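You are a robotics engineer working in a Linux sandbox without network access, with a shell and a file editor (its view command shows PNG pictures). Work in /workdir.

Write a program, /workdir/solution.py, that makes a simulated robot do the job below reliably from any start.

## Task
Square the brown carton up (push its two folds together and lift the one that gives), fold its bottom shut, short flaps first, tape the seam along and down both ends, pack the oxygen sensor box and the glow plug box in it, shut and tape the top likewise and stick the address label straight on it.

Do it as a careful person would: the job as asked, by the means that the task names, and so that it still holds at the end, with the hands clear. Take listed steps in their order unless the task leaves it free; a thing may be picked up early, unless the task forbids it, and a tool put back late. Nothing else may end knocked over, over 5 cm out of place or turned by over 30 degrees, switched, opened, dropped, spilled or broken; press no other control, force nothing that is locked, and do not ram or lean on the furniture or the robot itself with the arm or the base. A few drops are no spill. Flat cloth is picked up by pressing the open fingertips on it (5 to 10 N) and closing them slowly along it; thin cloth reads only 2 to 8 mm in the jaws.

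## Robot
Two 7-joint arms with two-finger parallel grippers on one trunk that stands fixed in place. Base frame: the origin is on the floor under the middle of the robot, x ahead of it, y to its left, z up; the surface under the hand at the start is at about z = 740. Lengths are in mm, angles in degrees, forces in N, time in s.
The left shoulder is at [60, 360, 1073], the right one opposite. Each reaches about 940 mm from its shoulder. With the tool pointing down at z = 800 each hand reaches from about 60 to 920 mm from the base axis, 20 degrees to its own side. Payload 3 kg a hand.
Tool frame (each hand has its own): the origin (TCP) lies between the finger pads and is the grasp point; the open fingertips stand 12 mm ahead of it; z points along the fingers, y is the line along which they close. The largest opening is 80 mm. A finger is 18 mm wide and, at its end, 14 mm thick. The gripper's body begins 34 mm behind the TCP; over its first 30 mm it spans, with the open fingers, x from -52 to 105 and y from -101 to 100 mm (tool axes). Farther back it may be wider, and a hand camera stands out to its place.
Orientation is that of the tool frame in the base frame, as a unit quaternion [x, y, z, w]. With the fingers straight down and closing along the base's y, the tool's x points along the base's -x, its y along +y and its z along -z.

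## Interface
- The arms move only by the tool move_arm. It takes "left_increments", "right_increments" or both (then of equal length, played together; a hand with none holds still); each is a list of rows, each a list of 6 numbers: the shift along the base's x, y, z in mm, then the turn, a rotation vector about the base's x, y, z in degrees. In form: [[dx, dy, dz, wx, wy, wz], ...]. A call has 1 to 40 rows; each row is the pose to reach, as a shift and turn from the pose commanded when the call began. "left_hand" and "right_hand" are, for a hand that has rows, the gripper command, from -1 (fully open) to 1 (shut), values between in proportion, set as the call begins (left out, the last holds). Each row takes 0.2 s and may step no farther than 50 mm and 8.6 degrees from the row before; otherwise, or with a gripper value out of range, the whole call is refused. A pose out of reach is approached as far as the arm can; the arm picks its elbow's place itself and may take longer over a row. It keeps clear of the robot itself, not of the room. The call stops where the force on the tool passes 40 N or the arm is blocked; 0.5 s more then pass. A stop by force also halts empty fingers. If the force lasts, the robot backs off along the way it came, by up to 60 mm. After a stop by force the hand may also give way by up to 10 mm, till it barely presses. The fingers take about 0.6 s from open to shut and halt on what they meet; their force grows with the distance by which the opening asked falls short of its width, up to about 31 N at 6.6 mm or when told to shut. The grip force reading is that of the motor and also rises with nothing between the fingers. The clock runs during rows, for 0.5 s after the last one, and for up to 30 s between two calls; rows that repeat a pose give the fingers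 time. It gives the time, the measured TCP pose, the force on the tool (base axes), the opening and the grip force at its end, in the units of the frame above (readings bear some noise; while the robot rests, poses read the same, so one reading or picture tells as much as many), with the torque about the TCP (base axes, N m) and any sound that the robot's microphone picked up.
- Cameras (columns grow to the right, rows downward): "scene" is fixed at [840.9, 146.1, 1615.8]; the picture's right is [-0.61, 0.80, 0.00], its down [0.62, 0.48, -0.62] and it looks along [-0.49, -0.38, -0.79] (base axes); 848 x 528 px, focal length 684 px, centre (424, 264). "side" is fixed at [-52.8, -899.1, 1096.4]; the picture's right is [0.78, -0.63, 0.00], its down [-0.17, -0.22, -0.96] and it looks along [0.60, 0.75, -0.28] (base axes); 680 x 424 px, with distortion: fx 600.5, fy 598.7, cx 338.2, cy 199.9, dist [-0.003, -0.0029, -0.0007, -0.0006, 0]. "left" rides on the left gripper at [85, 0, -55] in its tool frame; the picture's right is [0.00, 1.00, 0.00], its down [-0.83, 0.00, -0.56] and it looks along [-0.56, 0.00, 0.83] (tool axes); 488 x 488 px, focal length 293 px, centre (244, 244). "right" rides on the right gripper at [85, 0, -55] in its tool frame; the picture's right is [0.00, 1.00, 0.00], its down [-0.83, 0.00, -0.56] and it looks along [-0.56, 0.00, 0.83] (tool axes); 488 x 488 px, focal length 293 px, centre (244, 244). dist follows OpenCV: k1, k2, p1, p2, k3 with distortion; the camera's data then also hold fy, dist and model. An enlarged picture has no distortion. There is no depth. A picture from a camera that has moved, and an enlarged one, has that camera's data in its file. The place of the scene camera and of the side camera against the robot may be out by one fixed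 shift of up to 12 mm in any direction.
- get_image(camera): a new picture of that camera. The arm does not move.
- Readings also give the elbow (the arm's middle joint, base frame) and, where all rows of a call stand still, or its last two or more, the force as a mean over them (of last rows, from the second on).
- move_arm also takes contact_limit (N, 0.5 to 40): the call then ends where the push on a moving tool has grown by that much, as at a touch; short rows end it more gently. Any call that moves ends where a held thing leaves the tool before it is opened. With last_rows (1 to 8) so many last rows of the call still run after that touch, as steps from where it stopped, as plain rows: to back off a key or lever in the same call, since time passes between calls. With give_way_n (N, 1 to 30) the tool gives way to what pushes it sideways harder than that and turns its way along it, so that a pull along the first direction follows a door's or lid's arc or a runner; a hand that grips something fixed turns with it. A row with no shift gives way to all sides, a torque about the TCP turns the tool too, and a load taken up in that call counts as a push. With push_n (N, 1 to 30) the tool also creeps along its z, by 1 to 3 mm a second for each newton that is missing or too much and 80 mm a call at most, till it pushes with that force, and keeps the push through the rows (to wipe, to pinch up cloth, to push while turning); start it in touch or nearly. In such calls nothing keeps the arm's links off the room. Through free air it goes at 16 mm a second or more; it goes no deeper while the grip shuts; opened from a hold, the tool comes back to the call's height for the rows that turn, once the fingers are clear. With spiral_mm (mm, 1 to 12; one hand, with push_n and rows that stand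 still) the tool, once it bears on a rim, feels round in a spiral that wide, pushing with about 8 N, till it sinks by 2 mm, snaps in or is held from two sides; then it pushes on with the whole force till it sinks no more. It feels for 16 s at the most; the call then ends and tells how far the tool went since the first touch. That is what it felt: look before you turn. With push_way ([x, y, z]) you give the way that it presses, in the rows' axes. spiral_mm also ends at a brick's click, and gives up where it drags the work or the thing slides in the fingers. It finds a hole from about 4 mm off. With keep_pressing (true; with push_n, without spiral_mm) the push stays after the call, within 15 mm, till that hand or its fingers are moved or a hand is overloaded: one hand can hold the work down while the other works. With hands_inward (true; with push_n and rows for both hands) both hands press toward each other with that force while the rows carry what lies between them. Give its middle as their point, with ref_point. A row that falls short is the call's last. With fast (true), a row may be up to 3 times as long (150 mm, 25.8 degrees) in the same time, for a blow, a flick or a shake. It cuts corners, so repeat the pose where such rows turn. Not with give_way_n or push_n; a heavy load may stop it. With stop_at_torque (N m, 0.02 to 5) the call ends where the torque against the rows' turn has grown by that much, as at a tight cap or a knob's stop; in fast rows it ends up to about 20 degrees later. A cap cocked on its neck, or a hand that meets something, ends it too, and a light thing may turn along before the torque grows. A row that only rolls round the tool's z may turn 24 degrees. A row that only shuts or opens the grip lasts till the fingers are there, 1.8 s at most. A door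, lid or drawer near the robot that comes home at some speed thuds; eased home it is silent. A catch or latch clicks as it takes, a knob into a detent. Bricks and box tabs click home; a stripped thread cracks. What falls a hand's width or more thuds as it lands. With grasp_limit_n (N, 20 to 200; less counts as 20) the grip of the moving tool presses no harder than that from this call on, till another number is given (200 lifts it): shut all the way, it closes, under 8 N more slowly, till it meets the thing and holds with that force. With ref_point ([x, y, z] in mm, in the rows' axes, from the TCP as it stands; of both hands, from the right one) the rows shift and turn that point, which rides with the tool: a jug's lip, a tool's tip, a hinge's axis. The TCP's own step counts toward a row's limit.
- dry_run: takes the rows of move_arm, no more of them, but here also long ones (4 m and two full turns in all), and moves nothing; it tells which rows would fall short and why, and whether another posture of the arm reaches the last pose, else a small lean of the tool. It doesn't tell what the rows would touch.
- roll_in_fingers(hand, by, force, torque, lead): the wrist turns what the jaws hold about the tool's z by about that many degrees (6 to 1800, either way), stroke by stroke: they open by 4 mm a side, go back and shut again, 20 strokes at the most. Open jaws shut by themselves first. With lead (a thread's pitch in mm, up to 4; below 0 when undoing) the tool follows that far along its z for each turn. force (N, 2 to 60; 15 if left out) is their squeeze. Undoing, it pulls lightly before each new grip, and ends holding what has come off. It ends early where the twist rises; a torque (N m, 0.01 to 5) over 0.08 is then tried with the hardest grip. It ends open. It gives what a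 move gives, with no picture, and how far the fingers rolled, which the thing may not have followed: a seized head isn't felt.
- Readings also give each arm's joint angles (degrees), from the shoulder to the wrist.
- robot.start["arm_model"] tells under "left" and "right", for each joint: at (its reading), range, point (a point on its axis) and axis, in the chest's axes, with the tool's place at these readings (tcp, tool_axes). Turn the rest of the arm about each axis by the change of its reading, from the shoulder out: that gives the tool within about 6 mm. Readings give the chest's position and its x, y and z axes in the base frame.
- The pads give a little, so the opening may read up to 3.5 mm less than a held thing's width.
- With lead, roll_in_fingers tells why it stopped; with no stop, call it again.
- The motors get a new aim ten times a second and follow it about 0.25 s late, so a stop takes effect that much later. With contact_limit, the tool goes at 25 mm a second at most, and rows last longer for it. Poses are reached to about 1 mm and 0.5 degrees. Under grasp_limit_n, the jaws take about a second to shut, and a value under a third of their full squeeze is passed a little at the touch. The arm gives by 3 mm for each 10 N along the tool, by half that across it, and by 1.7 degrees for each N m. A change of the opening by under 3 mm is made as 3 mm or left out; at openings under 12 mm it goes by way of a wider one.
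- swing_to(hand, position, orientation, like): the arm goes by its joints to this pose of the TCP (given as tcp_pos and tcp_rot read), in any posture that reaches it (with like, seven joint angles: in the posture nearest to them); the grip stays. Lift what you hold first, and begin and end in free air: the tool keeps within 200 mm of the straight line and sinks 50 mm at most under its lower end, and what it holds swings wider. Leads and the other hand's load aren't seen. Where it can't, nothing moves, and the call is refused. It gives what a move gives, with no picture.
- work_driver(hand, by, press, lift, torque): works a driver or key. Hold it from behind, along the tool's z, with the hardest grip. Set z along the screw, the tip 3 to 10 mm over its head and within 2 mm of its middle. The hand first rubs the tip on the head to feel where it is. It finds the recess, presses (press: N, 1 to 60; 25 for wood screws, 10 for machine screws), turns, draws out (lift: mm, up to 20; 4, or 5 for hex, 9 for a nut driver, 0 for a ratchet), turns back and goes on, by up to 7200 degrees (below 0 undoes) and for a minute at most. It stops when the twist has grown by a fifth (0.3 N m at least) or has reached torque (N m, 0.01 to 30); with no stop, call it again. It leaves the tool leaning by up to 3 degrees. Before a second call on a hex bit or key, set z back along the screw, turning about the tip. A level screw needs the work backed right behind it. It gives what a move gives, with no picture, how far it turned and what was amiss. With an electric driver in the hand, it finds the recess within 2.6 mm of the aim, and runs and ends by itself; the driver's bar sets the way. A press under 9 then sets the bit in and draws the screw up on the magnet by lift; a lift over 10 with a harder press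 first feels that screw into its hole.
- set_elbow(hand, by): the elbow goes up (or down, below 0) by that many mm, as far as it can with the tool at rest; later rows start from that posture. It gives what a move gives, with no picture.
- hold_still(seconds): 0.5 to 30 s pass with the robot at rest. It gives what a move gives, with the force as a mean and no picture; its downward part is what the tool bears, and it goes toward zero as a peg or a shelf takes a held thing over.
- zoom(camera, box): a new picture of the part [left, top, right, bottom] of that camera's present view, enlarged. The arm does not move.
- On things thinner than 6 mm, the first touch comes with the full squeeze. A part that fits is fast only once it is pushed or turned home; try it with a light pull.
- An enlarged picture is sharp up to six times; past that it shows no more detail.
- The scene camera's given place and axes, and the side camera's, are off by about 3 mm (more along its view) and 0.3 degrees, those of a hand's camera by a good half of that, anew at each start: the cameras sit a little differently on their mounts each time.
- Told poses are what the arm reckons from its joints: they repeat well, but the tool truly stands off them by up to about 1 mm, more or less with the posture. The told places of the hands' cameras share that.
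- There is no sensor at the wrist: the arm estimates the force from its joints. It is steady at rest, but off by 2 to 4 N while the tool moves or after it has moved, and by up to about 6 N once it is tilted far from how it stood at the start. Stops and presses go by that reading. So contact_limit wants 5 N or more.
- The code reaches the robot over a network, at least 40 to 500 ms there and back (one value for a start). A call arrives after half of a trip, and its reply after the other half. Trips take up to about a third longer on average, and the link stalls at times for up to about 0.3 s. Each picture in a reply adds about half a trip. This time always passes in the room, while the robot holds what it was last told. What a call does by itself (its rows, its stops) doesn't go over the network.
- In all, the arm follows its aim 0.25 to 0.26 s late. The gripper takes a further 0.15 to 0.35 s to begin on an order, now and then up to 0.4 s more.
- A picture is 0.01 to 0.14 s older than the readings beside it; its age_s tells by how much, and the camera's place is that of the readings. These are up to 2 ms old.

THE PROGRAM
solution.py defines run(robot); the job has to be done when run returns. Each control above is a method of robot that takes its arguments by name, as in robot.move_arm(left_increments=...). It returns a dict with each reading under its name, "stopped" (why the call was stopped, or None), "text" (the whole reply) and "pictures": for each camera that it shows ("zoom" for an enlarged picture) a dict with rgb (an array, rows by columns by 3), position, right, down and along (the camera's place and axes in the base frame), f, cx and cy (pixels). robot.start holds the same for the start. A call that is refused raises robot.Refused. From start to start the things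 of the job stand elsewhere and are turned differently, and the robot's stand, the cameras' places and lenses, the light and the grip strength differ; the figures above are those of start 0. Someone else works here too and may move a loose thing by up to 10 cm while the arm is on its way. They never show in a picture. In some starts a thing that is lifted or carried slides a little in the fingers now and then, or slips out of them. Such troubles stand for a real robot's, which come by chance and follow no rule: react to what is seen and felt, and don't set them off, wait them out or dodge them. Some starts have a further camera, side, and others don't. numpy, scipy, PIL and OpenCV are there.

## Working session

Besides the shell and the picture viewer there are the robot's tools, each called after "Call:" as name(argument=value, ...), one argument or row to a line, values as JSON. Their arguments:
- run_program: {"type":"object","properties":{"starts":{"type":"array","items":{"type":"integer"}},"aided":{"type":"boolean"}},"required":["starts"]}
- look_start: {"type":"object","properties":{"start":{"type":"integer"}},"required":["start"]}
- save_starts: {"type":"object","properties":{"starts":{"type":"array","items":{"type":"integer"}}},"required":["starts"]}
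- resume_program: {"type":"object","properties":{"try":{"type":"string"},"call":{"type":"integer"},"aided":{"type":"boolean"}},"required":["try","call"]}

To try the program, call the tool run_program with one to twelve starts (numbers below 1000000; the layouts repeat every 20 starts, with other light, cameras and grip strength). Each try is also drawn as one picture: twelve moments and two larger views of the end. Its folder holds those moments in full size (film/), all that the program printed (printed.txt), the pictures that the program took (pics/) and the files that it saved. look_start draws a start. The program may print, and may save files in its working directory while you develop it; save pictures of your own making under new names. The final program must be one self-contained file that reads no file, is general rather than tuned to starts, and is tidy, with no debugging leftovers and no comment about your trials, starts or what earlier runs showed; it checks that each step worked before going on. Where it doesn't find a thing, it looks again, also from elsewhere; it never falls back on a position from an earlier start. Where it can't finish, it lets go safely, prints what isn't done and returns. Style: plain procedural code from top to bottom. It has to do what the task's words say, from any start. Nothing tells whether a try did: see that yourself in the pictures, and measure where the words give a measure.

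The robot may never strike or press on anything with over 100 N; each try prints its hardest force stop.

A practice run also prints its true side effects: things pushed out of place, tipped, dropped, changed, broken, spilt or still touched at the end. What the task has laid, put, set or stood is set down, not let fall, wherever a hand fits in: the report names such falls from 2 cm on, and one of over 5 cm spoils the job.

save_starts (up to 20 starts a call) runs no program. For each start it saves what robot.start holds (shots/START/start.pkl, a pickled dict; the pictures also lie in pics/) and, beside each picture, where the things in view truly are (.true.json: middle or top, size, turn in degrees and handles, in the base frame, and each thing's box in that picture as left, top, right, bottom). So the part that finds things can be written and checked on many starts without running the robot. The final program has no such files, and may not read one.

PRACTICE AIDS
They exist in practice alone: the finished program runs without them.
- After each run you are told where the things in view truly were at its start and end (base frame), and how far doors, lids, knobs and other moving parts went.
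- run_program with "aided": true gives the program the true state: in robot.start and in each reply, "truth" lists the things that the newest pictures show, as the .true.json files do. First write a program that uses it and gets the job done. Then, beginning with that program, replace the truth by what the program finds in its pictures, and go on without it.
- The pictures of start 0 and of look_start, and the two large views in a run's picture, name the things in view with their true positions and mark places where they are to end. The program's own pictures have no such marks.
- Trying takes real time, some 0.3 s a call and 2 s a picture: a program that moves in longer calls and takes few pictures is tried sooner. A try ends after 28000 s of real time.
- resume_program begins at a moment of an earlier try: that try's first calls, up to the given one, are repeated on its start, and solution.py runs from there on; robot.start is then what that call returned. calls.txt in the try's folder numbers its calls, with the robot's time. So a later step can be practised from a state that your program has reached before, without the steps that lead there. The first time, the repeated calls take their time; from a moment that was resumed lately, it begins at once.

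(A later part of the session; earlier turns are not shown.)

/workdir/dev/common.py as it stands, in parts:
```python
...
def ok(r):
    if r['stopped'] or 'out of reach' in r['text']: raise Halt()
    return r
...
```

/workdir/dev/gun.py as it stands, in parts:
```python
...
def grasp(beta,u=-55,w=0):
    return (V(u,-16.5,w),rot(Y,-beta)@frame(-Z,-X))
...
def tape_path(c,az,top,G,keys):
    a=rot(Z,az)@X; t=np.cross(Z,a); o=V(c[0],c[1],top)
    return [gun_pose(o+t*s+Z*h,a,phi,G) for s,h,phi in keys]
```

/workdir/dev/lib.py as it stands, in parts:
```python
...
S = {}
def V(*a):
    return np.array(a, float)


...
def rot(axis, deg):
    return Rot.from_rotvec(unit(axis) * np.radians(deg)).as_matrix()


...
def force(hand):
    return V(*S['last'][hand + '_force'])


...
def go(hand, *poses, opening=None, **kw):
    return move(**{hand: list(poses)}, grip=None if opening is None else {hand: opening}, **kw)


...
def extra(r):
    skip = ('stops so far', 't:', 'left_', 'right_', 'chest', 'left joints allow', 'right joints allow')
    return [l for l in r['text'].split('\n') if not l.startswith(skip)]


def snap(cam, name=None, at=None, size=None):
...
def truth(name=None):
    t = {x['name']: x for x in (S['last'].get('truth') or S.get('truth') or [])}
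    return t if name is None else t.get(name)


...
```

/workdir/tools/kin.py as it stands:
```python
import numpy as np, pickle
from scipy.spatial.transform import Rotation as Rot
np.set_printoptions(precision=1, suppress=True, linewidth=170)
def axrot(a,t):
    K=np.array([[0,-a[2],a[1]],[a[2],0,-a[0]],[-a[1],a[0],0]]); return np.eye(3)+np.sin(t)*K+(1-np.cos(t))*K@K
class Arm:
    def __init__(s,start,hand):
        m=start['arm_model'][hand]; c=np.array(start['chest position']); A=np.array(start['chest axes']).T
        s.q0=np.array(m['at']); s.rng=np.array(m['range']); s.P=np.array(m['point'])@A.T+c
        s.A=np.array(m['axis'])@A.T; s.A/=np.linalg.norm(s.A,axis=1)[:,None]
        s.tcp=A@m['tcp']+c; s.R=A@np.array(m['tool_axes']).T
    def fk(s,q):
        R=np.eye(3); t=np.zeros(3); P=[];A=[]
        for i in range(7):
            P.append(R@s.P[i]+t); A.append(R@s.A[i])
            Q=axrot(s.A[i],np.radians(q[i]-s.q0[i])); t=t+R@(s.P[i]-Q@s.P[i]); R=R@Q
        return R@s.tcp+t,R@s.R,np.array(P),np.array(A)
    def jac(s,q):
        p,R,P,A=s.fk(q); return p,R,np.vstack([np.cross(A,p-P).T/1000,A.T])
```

```bash
cd /workdir; cat dev/lib.py dev/kin.py dev/body.py dev/common.py
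```

```text
import json
import numpy as np
from PIL import Image
from scipy.spatial.transform import Rotation as Rot

np.set_printoptions(precision=1, suppress=True, linewidth=160)
HANDS = ('left', 'right')
X, Y, Z = np.eye(3)
S = {}


def V(*a):
    return np.array(a, float)


def unit(v):
    v = np.asarray(v, float)
    return v / np.linalg.norm(v)


def rot(axis, deg):
    return Rot.from_rotvec(unit(axis) * np.radians(deg)).as_matrix()


def frame(z, x):
    """Tool axes with the fingers along z and the camera side toward x."""
    z = unit(z)
    x = unit(x - np.dot(x, z) * z)
    return np.column_stack([x, np.cross(z, x), z])


def turn_between(A, B):
    return np.degrees(Rot.from_matrix(B @ A.T).as_rotvec())


def measured(hand):
    r = S['last']
    return V(*r[hand + '_tcp_pos']), Rot.from_quat(r[hand + '_tcp_rot']).as_matrix()


def force(hand):
    return V(*S['last'][hand + '_force'])


def begin(robot):
    S['robot'] = robot
    S['last'] = robot.start
    S['n'] = 0
    if 'left_tcp_pos' not in robot.start:
        S['last'] = robot.hold_still(seconds=0.5)
    for h in HANDS:
        S[h] = measured(h)
    load_arms(robot.start if 'arm_model' in robot.start else ARM)


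def move(left=None, right=None, step=35.0, turn=7.0, grip=None, **kw):
    """Go through lists of poses (position, axes); both lists have one length."""
    paths = {h: ([w] if isinstance(w, tuple) else list(w)) for h, w in (('left', left), ('right', right)) if w is not None}
    fine = {h: [] for h in paths}
    prev = {h: S[h] for h in paths}
    for i in range(len(next(iter(paths.values())))):
        n = 1
        for h in paths:
            p, R = paths[h][i]
            n = max(n, np.linalg.norm(p - prev[h][0]) / step, np.linalg.norm(turn_between(prev[h][1], R)) / turn)
        n = int(np.ceil(n))
        for h in paths:
            (p0, R0), (p, R) = prev[h], paths[h][i]
            w = np.radians(turn_between(R0, R))
            fine[h] += [(p0 + (p - p0) * k / n, Rot.from_rotvec(w * k / n).as_matrix() @ R0) for k in range(1, n + 1)]
            prev[h] = (p, R)
    total = len(next(iter(fine.values())))
    i = 0
    while i < total:
        j = min(total, i + 40)
        for k in range(i + 1, j):
            if any(np.linalg.norm(turn_between(S[h][1], fine[h][k][1])) > 170 for h in fine):
                j = k
                break
        args = dict(kw)
        for h in fine:
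            p0, R0 = S[h]
            args[h + '_increments'] = [[round(float(v), 3) for v in (*(p - p0), *turn_between(R0, R))] for p, R in fine[h][i:j]]
            if grip and h in grip:
                args[h + '_hand'] = float(np.clip(1 - grip[h] / 40.0, -1, 1))
        r = S['last'] = S['robot'].move_arm(**args)
        for h in fine:
            S[h] = fine[h][j - 1]
            if r['stopped'] or 'push_n' in kw or 'give_way_n' in kw:
                S[h] = measured(h)
            elif any(l.startswith(h + ' hand') for l in extra(r)):
                print('  short', h, measured(h)[0], S[h][0], extra(r))
                S[h] = measured(h)
                return r
        if r['stopped']:
            print('  stopped:', r['stopped'])
            return r
        i = j
    return r


def go(hand, *poses, opening=None, **kw):
    return move(**{hand: list(poses)}, grip=None if opening is None else {hand: opening}, **kw)


def shift(hand, d, **kw):
    return go(hand, (S[hand][0] + V(*d), S[hand][1]), **kw)


def jaws(hand, opening, **kw):
    return go(hand, S[hand], opening=opening, **kw)


def swing(hand, pose, like=None):
    kw = {} if like is None else {'like': [float(v) for v in like]}
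    r = S['last'] = S['robot'].swing_to(hand=hand, position=[float(v) for v in pose[0]], orientation=[float(v) for v in Rot.from_matrix(pose[1]).as_quat()], **kw)
    S[hand] = measured(hand) if r['stopped'] else pose
    if r['stopped']:
        print('  swing stopped', r['stopped'])
    return r


def extra(r):
    skip = ('stops so far', 't:', 'left_', 'right_', 'chest', 'left joints allow', 'right joints allow')
    return [l for l in r['text'].split('\n') if not l.startswith(skip)]


def snap(cam, name=None, at=None, size=None):
    robot = S['robot']
    if at is None:
        r = robot.get_image(camera=cam)
        pic = r['pictures'][cam]
    else:
        c = camera_now(cam)
        d = V(*at) - c['position']
        zc = d @ c['along']
        u, v = c['cx'] + c['f'] * (d @ c['right']) / zc, c['cy'] + c['f'] * (d @ c['down']) / zc
        h = c['f'] * size / 2 / zc
        W, H = c['W'], c['H']
        box = [max(0, u - h * W / H), max(0, v - h), min(W, u + h * W / H), min(H, v + h)]
        r = robot.zoom(camera=cam, box=[int(b) for b in box])
        pic = r['pictures']['zoom']
    if 'truth' in r:
        S['truth'] = r['truth']
    if name:
        S['n'] += 1
        Image.fromarray(pic['rgb']).save('v%02d_%s.png' % (S['n'], name))
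        json.dump({k: np.asarray(v).tolist() for k, v in pic.items() if k != 'rgb'}, open('v%02d_%s.json' % (S['n'], name), 'w'))
    return pic


def camera_now(cam):
    if cam in HANDS:
        p, R = measured(cam)
        return dict(position=p + R @ V(85, 0, -55), right=R @ Y, down=R @ V(-0.8267, 0, -0.5626), along=R @ V(-0.5626, 0, 0.8267), f=292.7, cx=244, cy=244, W=488, H=488)
    if cam not in S:
        pic = S['robot'].start.get('pictures', {}).get(cam) or S['robot'].get_image(camera=cam)['pictures'][cam]
        S[cam] = dict(pic, W=pic['rgb'].shape[1], H=pic['rgb'].shape[0])
    return S[cam]


def view_pose(target, along, down, dist):
    """The tool pose whose camera looks at target along a direction."""
    a = unit(along)
    d = unit(down - np.dot(down, a) * a)
    C = np.column_stack([np.cross(d, a), d, a])
    T = np.column_stack([Y, V(-0.8267, 0, -0.5626), V(-0.5626, 0, 0.8267)])
    R = Rot.from_matrix(C @ T.T).as_matrix()
    return V(*target) - a * dist - R @ V(85, 0, -55), R


def truth(name=None):
    t = {x['name']: x for x in (S['last'].get('truth') or S.get('truth') or [])}
    return t if name is None else t.get(name)


def report(tag, hands=HANDS):
    r = S['last']
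    s = '%s t=%.0f' % (tag, r['t'])
    for h in hands:
        s += ' | %s p%s F%s o%.1f' % (h[0], V(*r[h + '_tcp_pos']).round(0), force(h), r[h + '_opening'])
    e = extra(r)
    print(s, e if e else '')


def carton_state():
    t = truth()
    s = ''
    if 'brown carton' in t:
        c = t['brown carton']
        s += 'c%s yaw%s tilt%s ' % (c['centre'], c['yaw'], c['tilt'])
    for n, x in sorted(t.items()):
        if 'now' in x:
            s += '%s=%.0f ' % (''.join(w[0] for w in n.split()[2:]), x['now'])
    print('   ', s)


DOWN = frame(-Z, -X)


# ---------------------------------------------------------------- arm model
def load_arms(start):
    chest, axes = V(*start['chest position']), np.array(start['chest axes']).T
    for h in HANDS:
        m = start['arm_model'][h]
        A = np.array(m['axis']) @ axes.T
        A /= np.linalg.norm(A, axis=1)[:, None]
        K = np.array([np.cross(np.eye(3), a) for a in A])
        S['arm', h] = dict(at=V(*m['at']), range=np.array(m['range']), point=np.array(m['point']) @ axes.T + chest, axis=A, K=K, KK=K @ K,
                           tcp=chest + axes @ m['tcp'], tool=axes @ np.array(m['tool_axes']).T)


def arm_at(hand, q):
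    """Tool pose, joint points and joint axes for rows of joint angles."""
    m = S['arm', hand]
    t = np.radians(q - m['at'])[..., None, None]
    Q = np.eye(3) + np.sin(t) * m['K'] + (1 - np.cos(t)) * m['KK']
    R, o = np.tile(np.eye(3), (len(q), 1, 1)), np.zeros((len(q), 3))
    P, A = np.zeros((len(q), 7, 3)), np.zeros((len(q), 7, 3))
    for i in range(7):
        P[:, i], A[:, i] = R @ m['point'][i] + o, R @ m['axis'][i]
        R = R @ Q[:, i]
        o = P[:, i] - R @ m['point'][i]
    return R @ m['tcp'] + o, R @ m['tool'], P, A


def solve(hand, q, pose, rounds=3):
    """Least joint motion from each row of q toward a pose; also what is left of the way."""
    lo, hi = S['arm', hand]['range'].T
    for i in range(rounds + 1):
        p, R, P, A = arm_at(hand, q)
        e = np.hstack([(pose[0] - p) / 1000, Rot.from_matrix(pose[1] @ R.transpose(0, 2, 1)).as_rotvec()])
        if i == rounds:
            return q, np.linalg.norm(e * [1000, 1000, 1000, 200, 200, 200], axis=1)
        J = np.concatenate([np.cross(A, p[:, None] - P) / 1000, A], axis=2)
        d = np.degrees(J @ np.linalg.solve(J.transpose(0, 2, 1) @ J + 1e-5 * np.eye(6), e[..., None]))[..., 0]
        q = np.clip(q + d * np.minimum(1, 25 / (np.abs(d).max(axis=1, keepdims=True) + 1e-9)), lo, hi)


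def between(a, b, step=35.0, turn=7.0):
    w = turn_between(a[1], b[1])
    n = int(np.ceil(max(1, np.linalg.norm(b[0] - a[0]) / step, np.linalg.norm(w) / turn)))
    return [(a[0] + (b[0] - a[0]) * k / n, Rot.from_rotvec(np.radians(w) * k / n).as_matrix() @ a[1]) for k in range(1, n + 1)]


def follow(hand, q, path):
    """Joint angles along a path for each starting posture, and the worst miss."""
    q, miss = solve(hand, q, path[0])
    rows = [q]
    for a, b in zip(path, path[1:]):
        for pose in between(a, b):
            q, e = solve(hand, q, pose, 2)
            miss = np.maximum(miss, e)
            rows.append(q)
    return np.array(rows), miss


def postures(hand, pose, n=120):
    lo, hi = S['arm', hand]['range'].T
    seeds = V(0, 0, 0, 120, 0, 70, -45) + np.random.default_rng(0).uniform(-1, 1, (n, 7)) * V(80, 40, 80, 30, 150, 50, 150)
    q, miss = solve(hand, np.clip(seeds, lo, hi), pose, 30)
    return q[miss < 1]


def rate(hand, rows):
    """How much room the joints and links have along each column of rows."""
    lo, hi = S['arm', hand]['range'].T
    joint = np.minimum(rows - lo, hi - rows).min(axis=(0, 2))
    P = arm_at(hand, rows.reshape(-1, 7))[2].reshape(*rows.shape[:2], 7, 3)
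    elbow = P[:, :, 3, 2].min(axis=0)
    wrist = P[:, :, 4, 2].min(axis=0)
    jump = np.abs(np.diff(rows, axis=0)).max(axis=(0, 2)) if len(rows) > 1 else 0
    return np.minimum(joint, 20) + (elbow - 1400) / 15 + np.minimum(wrist - 950, 0) / 5 - np.maximum(jump - 12, 0) - np.abs(rows[:, :, [0, 2]]).max(axis=(0, 2)) / 15


def best_posture(hand, path, verbose=False, avoid=None):
    q = postures(hand, path[0])
    if not len(q):
        print('   no posture', hand, path[0][0])
        return None
    rows, miss = follow(hand, q, path)
    score = rate(hand, rows) - 5 * np.maximum(miss - 2, 0)
    room = np.zeros(len(q))
    if avoid is not None:
        room = gap(balls(hand, rows.reshape(-1, 7)), avoid).reshape(len(rows), -1).min(axis=0)
        score += np.minimum(room - 40, 0) / 2
    k = np.argmax(score)
    if verbose:
        print('   ', hand, 'score %.1f miss %.1f room %.0f' % (score[k], miss[k], room[k]), rows[0, k].round(), '->', rows[-1, k].round())
    S['plan', hand] = rows[:, k]
    return rows[0, k]


def swept(hand):
    c, r = balls(hand, S['plan', hand][::3])
    return c.reshape(-1, 3), np.tile(r, len(c))


def joints(hand):
    return V(*S['last'][hand + '_joint angles'])


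def swing_for(hand, path, avoid=None):
    try:
        return swing(hand, path[0], like=best_posture(hand, path, True, avoid))
    except S['robot'].Refused as e:
        print('  swing refused', hand, e, joints(hand), measured(hand)[0], path[0][0])
        return go(hand, path[0])


# Spheres (x, y, z, radius) that cover the hand, in its tool frame.
HAND_BALLS = np.array([(0, y, z, 26) for y in (-78, -40, 0, 40, 78) for z in (-55, -82)] +
                      [(-38, 0, -56, 18), (-38, 0, -72, 18), (100, 0, -66, 22), (65, 0, -80, 14), (0, 0, -135, 48),
                       (15, 68, -132, 27), (15, -68, -132, 27), (0, 0, -195, 52), (0, 0, -235, 54)], float)


def balls(hand, q):
    """Spheres that cover the arm, for rows of joint angles."""
    p, R, P, A = arm_at(hand, q)
    ahead = A[:, 4] * np.sign(np.sum(A[:, 4] * (P[:, 4] - P[:, 3]), axis=1, keepdims=True))
    links = [(P[:, 0] - Z * d, 75) for d in (0, 100, 200)] + [(P[:, 0] + (P[:, 2] - P[:, 0]) * t, 62) for t in (0.35, 0.6, 0.85)]
    links += [(P[:, k] + A[:, k] * s, 62) for k, r in ((1, 70), (3, 55)) for s in (-r, r)]
    links += [(P[:, 4] - ahead * d + A[:, 5] * s, r) for d, s, r in ((310, 0, 60), (230, 0, 60), (175, 50, 48), (120, 82, 32), (65, 90, 34), (0, 70, 58), (0, 0, 58))]
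    centres = np.concatenate([np.stack([c for c, r in links], axis=1), p[:, None] + HAND_BALLS[:, :3] @ R.transpose(0, 2, 1)], axis=1)
    return centres, np.r_[[r for c, r in links], HAND_BALLS[:, 3]]


def gap(a, b):
    return (np.linalg.norm(a[0][..., :, None, :] - b[0][..., None, :, :], axis=-1) - a[1][:, None] - b[1]).min(axis=(-1, -2))
def ang():
    t=truth()
    for n in ('brown carton left wall','brown carton right wall'):
        if n in t: return t[n]['now']
    return 180-t['brown carton back wall']['now']
def line(tag):
    c=truth('brown carton') or {}
    print(tag,'Fl',force('left'),'Fr',force('right'),'a',ang(),c.get('centre'),c.get('tilt'),c.get('yaw'))
def wait(s):
    S['last']=S['robot'].hold_still(seconds=s)
class Halt(Exception): pass
def ok(r):
    if r['stopped'] or 'out of reach' in r['text']: raise Halt()
    return r
def run(robot):
    begin(robot)
    try: main(robot)
    except Halt: print('HALT'); report('halt'); flaps()
def carton_now():
    t=truth('brown carton'); e1=-rot(Z,t['yaw'])@X; e2=np.cross(e1,Z)
    return V(*t['centre'])+e2*86.75,e1,e2
```

```bash
cd /workdir; for f in sq flip flap gun e12 e13 e14 e15 e16 e19 off; do echo "#### $f"; cat dev/$f.py; done; cat tools/mk.sh
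```

```text
#### sq
def sq_left(O,s,a,tau,inward):
    ar=np.radians(a); t=np.radians(tau)
    n=V(-np.sin(ar),np.cos(ar))
    zt=-1.5
    sl=-3.5*np.sin(ar)
    for bx,bz in ((43,58),(43,93)):
        b=V(bx*np.cos(t)-bz*np.sin(t),bx*np.sin(t)+bz*np.cos(t))
        if a>30: sl=min(sl,((zt+18*np.sin(t)+b[1])*n[1]-3.5)/-n[0]-b[0])
    RL=frame(-Z*np.cos(t)+s*np.sin(t),-s)
    return O+s*(sl+inward)+Z*(zt+18*np.sin(t))-RL@V(-9,0,12),RL
def sq_right(O,s,a,tau,inward,down):
    ar=np.radians(a); t=np.radians(tau)
    H=V(240+170*np.cos(ar),170*np.sin(ar))
    out=V(np.cos(t),np.sin(t)); f=V(np.sin(t),-np.cos(t)); n=V(np.sin(ar),-np.cos(ar))
    lam=max(3.5*n@out,3.5*out[1])
    if a>90: lam=max(lam,(3.5-7.4*f@n)/(out@n))
    T=H+7.4*f+(lam-inward)*out
    RR=frame(s*f[0]+Z*f[1],s)
    return O+s*T[0]+Z*(T[1]-down)-RR@V(-9,0,12),RR
def sq_poses(O,s,a,gap=0):
    pre=np.interp(a,[2,8,20,40],[6,6,3,0.7])-gap
    O=O+s*np.interp(a,[15,85],[0,150])
    return (sq_left(O,s,a,np.interp(a,[45,75],[0,12]),pre),
            sq_right(O,s,a,np.interp(a,[25,85],[0,32]),pre,np.interp(a,[70,95],[0,2.0])))
#### flip
def hold_poses(c,e1,up,gap):
    return [(c+s*e1*(123.5+12+gap),frame(-s*e1,up)) for s in (1,-1)]
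def both(L,**kw):
    return move(left=[a for a,b in L],right=[b for a,b in L],**kw)
def flaps():
    t=truth(); c=t.get('brown carton',{})
    print('    ',c.get('centre'),c.get('yaw'),c.get('tilt'),' '.join('%s=%.0f'%(''.join(w[0] for w in n.split()[2:]),x['now']) for n,x in sorted(t.items()) if 'now' in x))
#### flap
def flap_pose(c,n,side,theta,r,half,hz,cam):
    """inner finger's corner on the outside of the flap whose wall faces n"""
    t=np.radians(theta)
    d=Z*np.cos(t)-n*np.sin(t); out=n*np.cos(t)+Z*np.sin(t)
    q=V(c[0],c[1],hz)+n*half+side+d*r+out*1.75
    return q+n*54+Z*12,frame(-Z,cam)
def long_pose(c,n,theta,r,hz,tilt,side=0):
    t=np.radians(theta); g=np.radians(tilt)
    d=Z*np.cos(t)-n*np.sin(t); out=n*np.cos(t)+Z*np.sin(t)
    q=V(c[0],c[1],hz)+n*86.75+side+d*r+out*1.75
    R=frame(-Z*np.cos(g)-n*np.sin(g),n)
    K=[R@V(x,0,12) for x in (-9,9)]
    k=min(K,key=lambda k:k@out)
    return q-K[0]-out*((k-K[0])@out),R
#### gun
def gun_pose(roller, a, phi, G):
    """Tool pose for the roller's middle at a point; a = roll axis (away from hand), phi = lean of handle toward travel."""
    trav=np.cross(Z,a)
    u=-Z*np.cos(np.radians(phi))-trav*np.sin(np.radians(phi))
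    w=-a; v=np.cross(w,u)
    Rg=np.column_stack([u,v,w])
    pg,Rt=G
    return roller+Rg@(pg-V(141.5,-50.5,0)),Rg@Rt
def grasp(beta,u=-55,w=0):
    return (V(u,-16.5,w),rot(Y,-beta)@frame(-Z,-X))
GUN_BALLS=np.array([(u,-16.5,0,16) for u in range(-140,-20,25)]+[(36+26*np.cos(a),9+26*np.sin(a),0,33) for a in np.arange(6)*np.pi/3]+[(105,-35,-10,24),(141.5,-50.5,14,13),(141.5,-50.5,-14,13)],float)
def gun_balls(pose,G):
    Rg=pose[1]@G[1].T
    return pose[0]+(GUN_BALLS[:,:3]-G[0])@Rg.T,GUN_BALLS[:,3]
def tape_path(c,az,top,G,keys):
    a=rot(Z,az)@X; t=np.cross(Z,a); o=V(c[0],c[1],top)
    return [gun_pose(o+t*s+Z*h,a,phi,G) for s,h,phi in keys]
#### e12
def run(robot):
    begin(robot)
    c=V(370,-279,829); e1=Y; up=rot(Y,-30)@Z; off=V(-10,0,55); az=-10
    c1=V(420,-235,877)
    path=[]
    for a in np.linspace(0,90,10):
        Q=rot(Z,az*a/90)@rot(Y,a); cc=c+(c1-c)*a/90; cc[2]=740+15+137*np.sin(np.radians(a))+89*np.cos(np.radians(a))+10
        path.append(hold_poses(cc+Q@off,Q@e1,Q@up,-3.5))
    near=hold_poses(c+off,e1,up,30)
    high=hold_poses(c+off+Z*150,e1,up,50)
    for i,h in enumerate(HANDS): swing_for(h,[high[i],near[i]]+[p[i] for p in path])
    both([near,hold_poses(c+off,e1,up,3)],grip={'left':45,'right':45})
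    both([hold_poses(c+off,e1,up,-3.5)],step=3)
    both(path,step=15,turn=4)
    e1=Q@e1
    both([hold_poses(c1+Q@off,e1,Q@up,-3.5)],step=5); line('down')
    both([hold_poses(c1+Q@off,e1,Q@up,6)],step=5)
    both([hold_poses(c1+Q@off+Z*60,e1,Q@up,10),hold_poses(c1+Q@off+Z*220,e1,Q@up,60)]); flaps()
    c=V(420,-235,0); e2=np.cross(e1,Z)
    P=lambda th,r=62,dz=0:[(lambda p:(p[0]+Z*dz,p[1]))(flap_pose(c,s*e1,e2*30,th,r,121.75,923,-e2)) for s in (1,-1)]
    high=P(-10,dz=90)
    for i,h in enumerate(HANDS): swing_for(h,[high[i],P(-10)[i],P(90)[i]])
    both([P(-10)],grip={'left':80,'right':80})
    both([P(t) for t in np.linspace(-10,120,15)[1:]],step=10); flaps()
    both([P(t) for t in np.linspace(120,50,6)[1:]]+[P(50,dz=120)],step=15); flaps()
    P=lambda th,r=56,dz=0:[(lambda p:(p[0]+Z*dz,p[1]))(long_pose(c,s*e2,th,r,927,np.interp(th,[0,90],[10,30] if s>0 else [5,20]),-s*e1*25)) for s in (-1,1)]
    high=P(-15,dz=100)
    shift('right',(50,-100,30))
    swing_for('left',[high[0],P(-10)[0],P(90)[0]])
    swing_for('right',[high[1],P(-10)[1],P(90)[1]],swept('left'))
    both([P(-10)],grip={'left':80,'right':80}); line('near')
    prev=-10
    for top in (30,60,80,90):
        both([P(t) for t in np.linspace(prev,top,6)[1:]],step=10); line('at %d'%top); flaps(); prev=top
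    both([P(t) for t in np.linspace(90,30,6)[1:]],step=10); line('back'); flaps()
    both([P(30,dz=120)]); flaps()
    G=grasp(25,-60,3); g=V(384,-586,769); Rg=rot(Z,10); gp=(g+Rg@G[0],Rg@G[1])
    swing_for('right',[(gp[0]+Z*300,gp[1]),gp])
    H=lambda z:(V(c[0],c[1],z+12)-e1*70,frame(-Z,e1))
    swing_for('left',[H(1080),H(930)])
    go('left',H(1010),opening=80); 
    for z,o in ((970,80),(955,50),(945,40),(935,34),(930,34),(926,34)):
        go('left',H(z),opening=o,step=6); line('z%d'%z); flaps()
#### e13
def main(robot):
    c=V(420,-235,0); e1=rot(Z,-10)@Y; e2=np.cross(e1,Z)
    def P(th,r=62,dz=0):
        out=[]
        for s in (1,-1):
            p,R=flap_pose(c,s*e1,e2*30,th,r,121.75,923,-e2)
            out.append((p+Z*dz-(s*e1*14 if th>90 else 0),R))
        return out
    ok(both([P(t) for t in np.linspace(-10,90,12)[1:]],step=10)); line('90'); flaps()
    for th,r in ((105,46),(120,42),(130,40),(138,38),(146,38),(154,38),(162,38)):
        ok(both([P(th,r)],step=4)); line('at %d'%th); flaps()
        if max(np.linalg.norm(force(h)) for h in HANDS)>18: break
    ok(both([P(t,40) for t in (140,120,100,91)]+[P(91,40,60)],step=10)); line('off'); flaps()
#### e14
def main(robot):
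    c=V(420,-235,0); e1=rot(Z,-10)@Y; e2=np.cross(e1,Z)
    ok(both([[(S[h][0]+Z*100,S[h][1]) for h in HANDS]]))
    P=lambda th,r=56,dz=0:[(lambda p:(p[0]+Z*dz,p[1]))(long_pose(c,s*e2,th,r,927,np.interp(th,[0,90],[10,30] if s>0 else [5,20]),-s*e1*25)) for s in (-1,1)]
    high=P(-15,dz=100)
    shift('right',(50,-100,30))
    swing_for('left',[high[0],P(-10)[0],P(90)[0]])
    swing_for('right',[high[1],P(-10)[1],P(90)[1]],swept('left'))
    ok(both([P(-10)],grip={'left':80,'right':80})); line('near')
    prev=-10
    for top in (30,60,80,90,94,98):
        ok(both([P(t) for t in np.linspace(prev,top,6)[1:]],step=10)); line('at %d'%top); flaps(); prev=top
        if max(np.linalg.norm(force(h)) for h in HANDS)>18: break
    ok(both([P(t) for t in np.linspace(90,30,6)[1:]],step=10)); line('back'); flaps()
    ok(both([P(t) for t in np.linspace(30,92,6)[1:]],step=10)); line('again'); flaps()
    wait(30); line('waited')
    ok(both([P(t) for t in np.linspace(90,30,6)[1:]],step=10)); line('back'); flaps()
    ok(both([P(30,dz=120)])); flaps()
#### e15
def tape_path(c,az,top,G,keys):
    a=rot(Z,az)@X; t=np.cross(Z,a); o=V(c[0],c[1],top)
    return [gun_pose(o+t*s+Z*h,a,phi,G) for s,h,phi in keys]
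def main(robot):
    c,e1,e2=carton_now(); print(c,e1); c[2]=877
    c1=V(420,-240,877)
    path=[hold_poses(c+(c1-c)*k+Z*8,rot(Z,-29*k)@e1,Z,-3.5) for k in np.linspace(0,1,5)]
    near=hold_poses(c,e1,Z,25); high=hold_poses(c+Z*220,e1,Z,70)
    for i,h in list(enumerate(HANDS))[::-1]: swing_for(h,[high[i],near[i]]+[p[i] for p in path])
    ok(both([near,hold_poses(c,e1,Z,3)],grip={'left':45,'right':45}))
    ok(both([hold_poses(c,e1,Z,-3.5)],step=3))
    ok(both(path,step=15,turn=4))
    e1=rot(Z,-29)@e1; e2=np.cross(e1,Z)
    ok(both([hold_poses(c1,e1,Z,-3.5)],step=5)); line('down')
    ok(both([hold_poses(c1,e1,Z,8)],step=5))
    ok(both([hold_poses(c1+Z*60,e1,Z,15),hold_poses(c1+Z*220,e1,Z,60)])); flaps()
    c,e1,e2=carton_now(); print(c,e1)
    G=grasp(25,-60,3); g=V(384,-586,769); Rg=rot(Z,10); gp=(g+Rg@G[0],Rg@G[1])
    swing_for('right',[(gp[0]+Z*250,gp[1]),gp])
    ok(go('right',(gp[0]+Z*60,gp[1]),opening=60)); ok(go('right',gp,step=10)); report('at gun',['right'])
    jaws('right',0); wait(1); report('grip',['right'])
    ok(go('right',(gp[0]+Z*40,gp[1]),step=8)); ok(go('right',(gp[0]+Z*250,gp[1]))); snap('right','gun'); print(truth('red tape gun'))
    H=lambda z:(V(c[0],c[1],z+12)-e1*95,frame(-Z,-e1))
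    swing_for('left',[H(1060),H(930)])
    ok(go('left',H(985),opening=80))
    for z,o in ((965,80),(955,70),(945,50),(936,30),(930,14),(926,14)):
        ok(go('left',H(z),opening=o,step=4)); line('z%d'%z); flaps()
    snap('left','hold')
#### e16
def info(tag):
    g=truth('red tape gun') or {}
    print(tag,'Fr',force('right'),'T',V(*S['last']['right_wrist_torque']).round(2).tolist(),'o',S['last']['right_opening'],'Fl',force('left'),g.get('centre'),g.get('tilt'),extra(S['last']),end=''); flaps()
def main(robot):
    c=V(421,-241,876); G=grasp(25,-60,3)
    T=lambda *keys: tape_path(c,140,929,G,keys)
    t=rot(Z,230)@X
    path=T((-185,60,10),(-160,-50,-10),(-135,-50,-10),(-135,12,-10),(-30,12,0),(135,12,50),(135,-55,55))
    H=lambda z:(V(c[0],c[1],z+12)+t*95,frame(-Z,-t))
    ok(go('right',*T((-175,-30,-5),(-185,60,10),(-185,110,20))))
    ok(go('left',H(985),opening=80))
    ok(go('left',H(965),opening=80))
    for z,o in ((955,70),(945,50),(936,30),(922,14)):
        ok(go('left',H(z),opening=o,step=4))
    ok(go('right',*path[:2],*T((-145,-50,-10)),step=15)); info('held')
    for s in (-138,-135,-132,-129,-126):
        ok(go('right',*T((s,-50,-10)),step=3)); info('s%d'%s)
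        if abs(force('right')@t)>7: break
    snap('scene','wall',at=c+V(0,0,50),size=400)
    ok(go('right',*T((s,-25,-10)),step=4)); info('up1')
    ok(go('right',*T((s,0,-10)),step=4)); info('up2')
    snap('scene','edge',at=c+V(0,0,50),size=400)
    r=-123.5-s
    ok(go('right',*T(*[(-123.5-r*np.cos(a),r*np.sin(a),-10) for a in np.linspace(0,np.pi/2,5)]),step=3)); info('over')
    ok(go('right',*T((-80,7,-5)),step=5)); info('top1')
    ok(go('right',*T((-30,7,0)),step=5)); info('top2')
    snap('side','top',at=c+V(0,0,50),size=400); snap('scene','top',at=c+V(0,0,50),size=400)
    print([x['name'] for x in S['last'].get('truth')])
#### e19
def info(tag):
    g=truth('red tape gun') or {}; t=rot(Z,230)@X; F=force('right'); L=force('left')
    print(tag,'Fr t%.1f z%.1f'%(F@t,F[2]),'o',S['last']['right_opening'],'Fl t%.1f z%.1f'%(L@t,L[2]),extra(S['last']),end=''); 
    tr=truth(); print([tr[n]['now'] for n in ('brown carton front bottom flap','brown carton back bottom flap') if n in tr],truth('brown carton')['centre'])
def main(robot):
    c=V(421,-241,876); G=grasp(25,-60,3)
    T=lambda *keys: tape_path(c,140,929,G,keys)
    t=rot(Z,230)@X; a=rot(Z,140)@X
    H=lambda s,l,z:(V(c[0],c[1],z+12)+t*s+a*l,frame(-Z,-t))
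    if S['last']['right_opening']<10: return
    for k in [(-129,-10,-10),(-129,0,-10)]+[(-122-7*np.cos(x),9.5*np.sin(x),-10) for x in np.linspace(0,np.pi/2,5)[1:]]+[(-110,9.3,-8),(-90,9,-6),(-60,9,-3),(-30,9,0)]:
        ok(go('right',*T(k),step=4)); info(str(np.round(k)))
    for dz in (8,22): ok(shift('left',(0,0,dz),step=4)); info('left up')
    ok(go('right',*T((-30,18,0)),step=4)); info('gun up'); wait(3); info('waited')
    ok(go('right',*T((-30,9,0)),step=4)); info('gun down')
    ok(go('left',H(95,120,955),H(40,220,960),H(-80,220,960)))
    for k in ((0,9,8),(30,9,16),(60,9,26),(90,9,36),(115,9,45)):
        ok(go('right',*T(k),step=8,turn=3)); info(str(k))
    ok(go('left',H(-80,0,950),H(-80,0,922),step=20)); info('hold')
    for k in [(123.5+8*np.sin(x)-2*np.sin(x),9*np.cos(x),45+5*np.sin(x)) for x in np.linspace(0,np.pi/2,4)]+[(129.5,-20,50),(129.5,-40,50),(129.5,-55,50)]:
        ok(go('right',*T(k),step=4,turn=3)); info(str(np.round(k)))
    snap('side','end',at=c+V(0,0,50),size=330)
    for s in (140,150,160,170,180,190):
        ok(go('right',*T((s,-55,50)),step=4,turn=3)); info('off %d'%s)
        if 'snap' in S['last']['text']: break
    snap('side','off',at=c+V(0,0,50),size=330); snap('left','off')
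#### off
import sys
for f in ['lib','kin','body','armdata','common']+MODS: exec(open('/workdir/dev/%s.py'%f).read())
load_arms(ARM)
#!/bin/bash
cd /workdir; cat dev/lib.py dev/kin.py dev/body.py dev/armdata.py dev/common.py "$@" > solution.py; python3 -c "import ast;ast.parse(open('solution.py').read())"
```

View /workdir/start0/pics/000_scene.png

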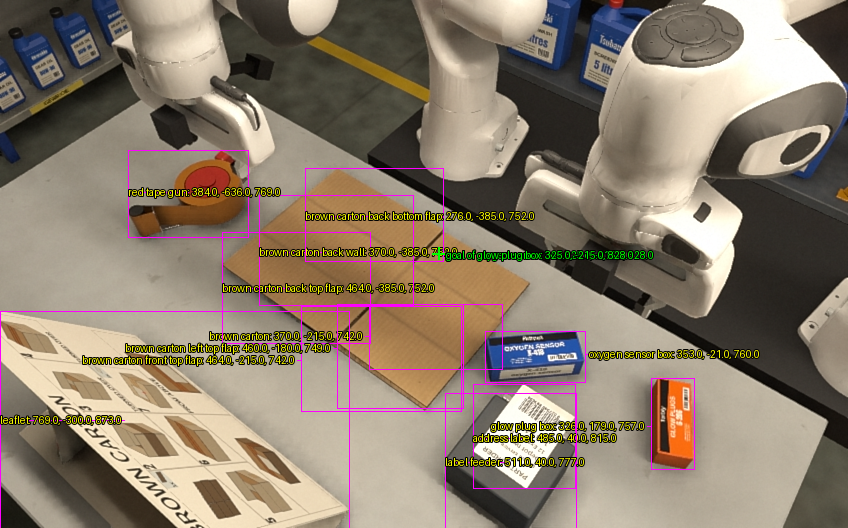

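```bash
cd /workdir; tail -n 32 runs/041_start4/calls.txt | cut -c1-200; cat runs/041_start4/printed.txt | cut -c1-220; ls runs/041_start4
```

```text
110 272.1 s move_arm
111 275.1 s move_arm
112 278.2 s move_arm
113 279.4 s move_arm
114 281.5 s move_arm
115 282.9 s move_arm
116 286.7 s hold_still
117 288.1 s move_arm
118 291.4 s move_arm
119 293.9 s move_arm
120 296.3 s move_arm
121 298.9 s move_arm
122 301.6 s move_arm
123 303.8 s move_arm
124 307.5 s move_arm
125 308.9 s move_arm
126 310.6 s move_arm
127 312.0 s move_arm
128 313.2 s move_arm
129 315.1 s move_arm
130 316.9 s move_arm
131 318.5 s move_arm
132 318.9 s get_image
133 319.3 s zoom
134 321.1 s move_arm
135 322.6 s move_arm
136 324.0 s move_arm
137 325.4 s move_arm
138 326.9 s move_arm
139 328.3 s move_arm
140 328.6 s zoom
141 329.3 s get_image
[-129  -10  -10] Fr t-5.4 z-0.5 o 22.0 Fl t2.1 z11.7 ['heard: rip'][90.3, 90.3] [354.0, -186.0, 878.0]
[-129    0  -10] Fr t-5.8 z0.7 o 22.0 Fl t0.4 z11.8 [][90.3, 90.3] [354.0, -185.0, 877.0]
[-128.    4.  -10.] Fr t-3.4 z3.3 o 22.0 Fl t-1.4 z11.9 ['heard: rip'][90.3, 90.3] [354.0, -185.0, 876.0]
[-127.    7.  -10.] Fr t-3.5 z0.1 o 22.0 Fl t-1.2 z11.9 [][90.3, 90.3] [354.0, -185.0, 876.0]
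[-125.    9.  -10.] Fr t-2.7 z1.6 o 22.0 Fl t-1.1 z11.7 [][90.3, 90.3] [354.0, -185.0, 876.0]
[-122.   10.  -10.] Fr t-1.5 z1.0 o 22.0 Fl t-1.2 z11.5 [][90.3, 90.3] [354.0, -185.0, 876.0]
[-110.    9.   -8.] Fr t-3.0 z3.7 o 22.0 Fl t-1.3 z11.7 [][90.3, 90.3] [354.0, -185.0, 876.0]
[-90   9  -6] Fr t-2.2 z5.5 o 22.0 Fl t-0.6 z11.7 ['heard: rip'][90.3, 90.3] [355.0, -185.0, 876.0]
[-60   9  -3] Fr t-1.8 z5.0 o 22.0 Fl t-1.4 z11.9 ['heard: rip, rip'][90.3, 90.3] [354.0, -185.0, 876.0]
[-30   9   0] Fr t-1.5 z7.1 o 22.0 Fl t-1.1 z11.7 ['heard: rip'][90.3, 90.3] [354.0, -185.0, 876.0]
left up Fr t-1.3 z7.1 o 22.0 Fl t-0.2 z-0.4 [][90.3, 90.3] [354.0, -185.0, 876.0]
left up Fr t-1.2 z6.9 o 22.0 Fl t-0.9 z-1.3 [][90.3, 90.3] [354.0, -185.0, 876.0]
gun up Fr t0.0 z-1.8 o 22.0 Fl t-0.8 z-1.3 [][90.3, 90.3] [354.0, -185.0, 876.0]
waited Fr t-0.3 z-1.2 o 22.0 Fl t-0.8 z-1.1 [][90.3, 90.3] [354.0, -185.0, 876.0]
gun down Fr t-0.8 z6.0 o 22.0 Fl t-0.9 z-1.2 [][90.3, 90.3] [354.0, -185.0, 876.0]
(0, 9, 8) Fr t-4.4 z10.3 o 22.0 Fl t0.4 z-0.2 ['heard: rip, rip'][90.3, 90.3] [354.0, -185.0, 876.0]
(30, 9, 16) Fr t-3.2 z8.3 o 22.0 Fl t0.3 z-0.4 ['heard: rip'][90.3, 90.3] [354.0, -185.0, 876.0]
(60, 9, 26) Fr t-1.8 z10.5 o 22.0 Fl t0.5 z-0.3 ['heard: rip, rip'][90.3, 90.3] [354.0, -185.0, 876.0]
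(90, 9, 36) Fr t-3.3 z6.8 o 22.0 Fl t0.5 z-0.6 ['heard: rip'][90.3, 90.3] [354.0, -185.0, 876.0]
(115, 9, 45) Fr t-5.4 z8.0 o 22.0 Fl t0.3 z-0.6 ['heard: rip'][90.3, 90.3] [354.0, -185.0, 877.0]
hold Fr t-4.1 z7.3 o 22.0 Fl t-3.3 z24.0 [][90.3, 90.3] [356.0, -186.0, 876.0]
[124.   9.  45.] Fr t-3.2 z-0.1 o 22.0 Fl t-3.1 z24.5 [][90.3, 90.3] [356.0, -186.0, 876.0]
[126.   8.  48.] Fr t-2.1 z-0.2 o 22.0 Fl t-3.4 z23.9 [][90.3, 90.3] [356.0, -186.0, 876.0]
[129.   5.  49.] Fr t-2.4 z-0.8 o 22.0 Fl t-3.3 z24.2 [][90.3, 90.3] [356.0, -186.0, 876.0]
[130.   0.  50.] Fr t-1.8 z1.6 o 22.0 Fl t-3.1 z24.2 [][90.3, 90.3] [356.0, -186.0, 876.0]
[130. -20.  50.] Fr t0.8 z1.4 o 22.0 Fl t-3.0 z24.3 [][90.3, 90.3] [356.0, -186.0, 876.0]
[130. -40.  50.] Fr t0.2 z2.3 o 22.0 Fl t-2.9 z24.2 [][90.3, 90.3] [356.0, -186.0, 876.0]
[130. -55.  50.] Fr t0.1 z2.3 o 22.0 Fl t-2.8 z23.5 [][90.3, 90.3] [356.0, -186.0, 876.0]
off 140 Fr t-3.5 z1.1 o 22.0 Fl t-2.7 z23.7 [][90.3, 90.3] [356.0, -186.0, 876.0]
off 150 Fr t-2.2 z-0.1 o 22.0 Fl t-2.6 z23.6 [][90.3, 90.3] [356.0, -186.0, 876.0]
off 160 Fr t-2.0 z-0.5 o 22.0 Fl t-3.2 z24.0 [][90.3, 90.3] [356.0, -186.0, 876.0]
off 170 Fr t-2.4 z0.7 o 22.0 Fl t-3.1 z24.2 [][90.3, 90.3] [356.0, -186.0, 876.0]
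off 180 Fr t-3.5 z1.0 o 22.0 Fl t-3.1 z24.0 [][90.3, 90.3] [356.0, -186.0, 876.0]
off 190 Fr t-3.3 z-0.2 o 22.0 Fl t-2.8 z24.5 [][90.3, 90.3] [356.0, -186.0, 876.0]
calls.txt
film
film.png
pics
printed.txt
solution.py
v01_end.json
v01_end.png
v02_off.json
v02_off.png
v03_off.json
v03_off.png
```

```bash
cd /workdir; cat > dev/e20.py <<'EOF'
def info(tag):
    t=rot(Z,230)@X; F=force('right'); L=force('left')
    print(tag,'Fr t%.1f z%.1f'%(F@t,F[2]),'o',S['last']['right_opening'],'Fl t%.1f z%.1f'%(L@t,L[2]),extra(S['last']),(truth('brown carton') or {}).get('centre'))
def main(robot):
    c=V(421,-241,876); G=grasp(25,-60,3)
    T=lambda *keys: tape_path(c,140,929,G,keys)
    t=rot(Z,230)@X; a=rot(Z,140)@X
    if S['last']['right_opening']<10: return
    ok(go('right',*T((115,8,62)),step=4,turn=3)); info('lean')
    for k in [(120+6*np.sin(x),8*np.cos(x),62) for x in np.linspace(0,np.pi/2,4)]+[(126,-12,62),(126,-25,62),(126,-40,62),(126,-55,62)]:
        ok(go('right',*T(k),step=4,turn=3)); info(str(np.round(k)))
    snap('side','end',at=c+V(0,0,50),size=330)
    for k in ((128,-57,50),(130,-59,40),(133,-62,30),(140,-70,30),(150,-80,30),(170,-85,30),(200,-85,30)):
        ok(go('right',*T(k),step=4,turn=3)); info('off %s'%(k,))
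        if 'snap' in S['last']['text']: break
    ok(go('right',*T((220,-40,30),(260,100,30)),step=15)); info('away')
    snap('side','off',at=c+V(0,0,50),size=330); snap('scene','off',at=c+V(0,0,50),size=330); snap('right','off')
EOF
tools/mk.sh dev/flip.py dev/flap.py dev/gun.py dev/e20.py
```

```text
(no output)
```

Call:
resume_program(
  try="041_start4",
  call=124,
  aided=true,
)

```text
start 4: the program ran to its end; ended at 308 s after 0 calls; force stops 0; side effects: order carton back bottom is still touched; order carton front bottom is still touched; picture: runs/042_start4/film.png
truly, at the start (base frame, mm): brown carton middle [370.0, -165.0, 742.0], turned -90.0 degrees; oxygen sensor box middle [310.0, 40.0, 760.0], turned -2.0 degrees; brown carton inside top [325.0, -165.0, 828.0], turned -90.0 degrees; glow plug box middle [283.0, 150.0, 757.0], turned -118.0 degrees; address label middle [485.0, 90.0, 815.0], turned -90.0 degrees; brown carton back top flap middle [464.0, -335.0, 752.0], turned to 0.0 degrees (shut 90.0, open 0.0); leaflet middle [769.0, -250.0, 873.0], turned -90.0 degrees; brown carton back wall middle [370.0, -335.0, 752.0], turned to 178.0 degrees (shut 90.0, open 0.0); red tape gun middle [384.0, -586.0, 769.0], turned 10.0 degrees; brown carton front top flap middle [464.0, -165.0, 742.0], turned to 0.0 degrees (shut 90.0, open 0.0); label feeder middle [511.0, 90.0, 777.0], turned -90.0 degrees; brown carton left top flap middle [460.0, -130.0, 749.0], turned to 0.0 degrees (shut 90.0, open 0.0); brown carton back bottom flap middle [276.0, -335.0, 752.0], turned to 0.0 degrees (shut 90.0, open 0.0); brown carton left wall middle [370.0, -130.0, 749.0], turned to 2.0 degrees (shut 90.0, open 0.0); brown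 carton front bottom flap middle [276.0, -165.0, 742.0], turned to 0.0 degrees (shut 90.0, open 0.0)
truly, at the end (base frame, mm): brown carton middle [555.0, -101.0, 876.0], turned 179.0 degrees; oxygen sensor box middle [315.0, 64.0, 760.0], turned -4.0 degrees; brown carton inside top [553.0, -188.0, 921.0], turned 179.0 degrees; glow plug box middle [283.0, 151.0, 757.0], turned -117.0 degrees; address label middle [485.0, 90.0, 815.0], turned -90.0 degrees; brown carton right bottom flap middle [475.0, -186.0, 923.0], turned to 90.7 degrees (shut 90.0, open 0.0); brown carton right wall middle [432.0, -186.0, 876.0], turned to 90.7 degrees (shut 90.0, open 0.0); brown carton front bottom flap middle [554.0, -145.0, 927.0], turned to 90.3 degrees (shut 90.0, open 0.0); brown carton back bottom flap middle [554.0, -232.0, 927.0], turned to 90.3 degrees (shut 90.0, open 0.0); brown carton back wall middle [553.0, -275.0, 876.0], turned to 89.3 degrees (shut 90.0, open 0.0); brown carton right top flap middle [432.0, -186.0, 787.0], turned to 0.0 degrees (shut 90.0, open 0.0); brown carton left bottom flap middle [633.0, -190.0, 923.0], turned to 90.7 degrees (shut 90.0, open 0.0); brown carton front top flap middle [555.0, -101.0, 783.0], turned to -0.1 degrees (shut 90.0, open 0.0); brown carton back top flap middle [553.0, -274.0, 783.0], turned to 1.7 degrees (shut 90.0, open 0.0); brown carton left wall middle [676.0, -191.0, 876.0], turned to 90.7 degrees (shut 90.0, open 0.0); brown carton left top flap middle [674.0, -191.0, 787.0], turned to 2.3 degrees (shut 90.0, open 0.0)
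truly, parts that move: brown carton back top flap turns from 90 (shut) to 0 (open) degrees: 0 at the start, 0 to 1.7 on the way, 1.7 at the end; brown carton back wall turns from 90 (shut) to 0 (open) degrees: 178 at the start, 87.9 to 178 on the way, 89.3 at the end; brown carton front top flap turns from 90 (shut) to 0 (open) degrees: 0 at the start, -0.1 to 2.4 on the way, -0.1 at the end; brown carton left top flap turns from 90 (shut) to 0 (open) degrees: 0 at the start, -1 to 2.3 on the way, 2.3 at the end; brown carton back bottom flap turns from 90 (shut) to 0 (open) degrees: 0 at the start, 0 to 90.3 on the way, 90.3 at the end; brown carton left wall turns from 90 (shut) to 0 (open) degrees: 2 at the start, 2 to 92.1 on the way, 90.7 at the end; brown carton front bottom flap turns from 90 (shut) to 0 (open) degrees: 0 at the start, 0 to 90.3 on the way, 90.3 at the end; brown carton right bottom flap turns from 90 (shut) to 0 (open) degrees: 89.6 at the start, 88.6 to 90.7 on the way, 90.7 at the end
```

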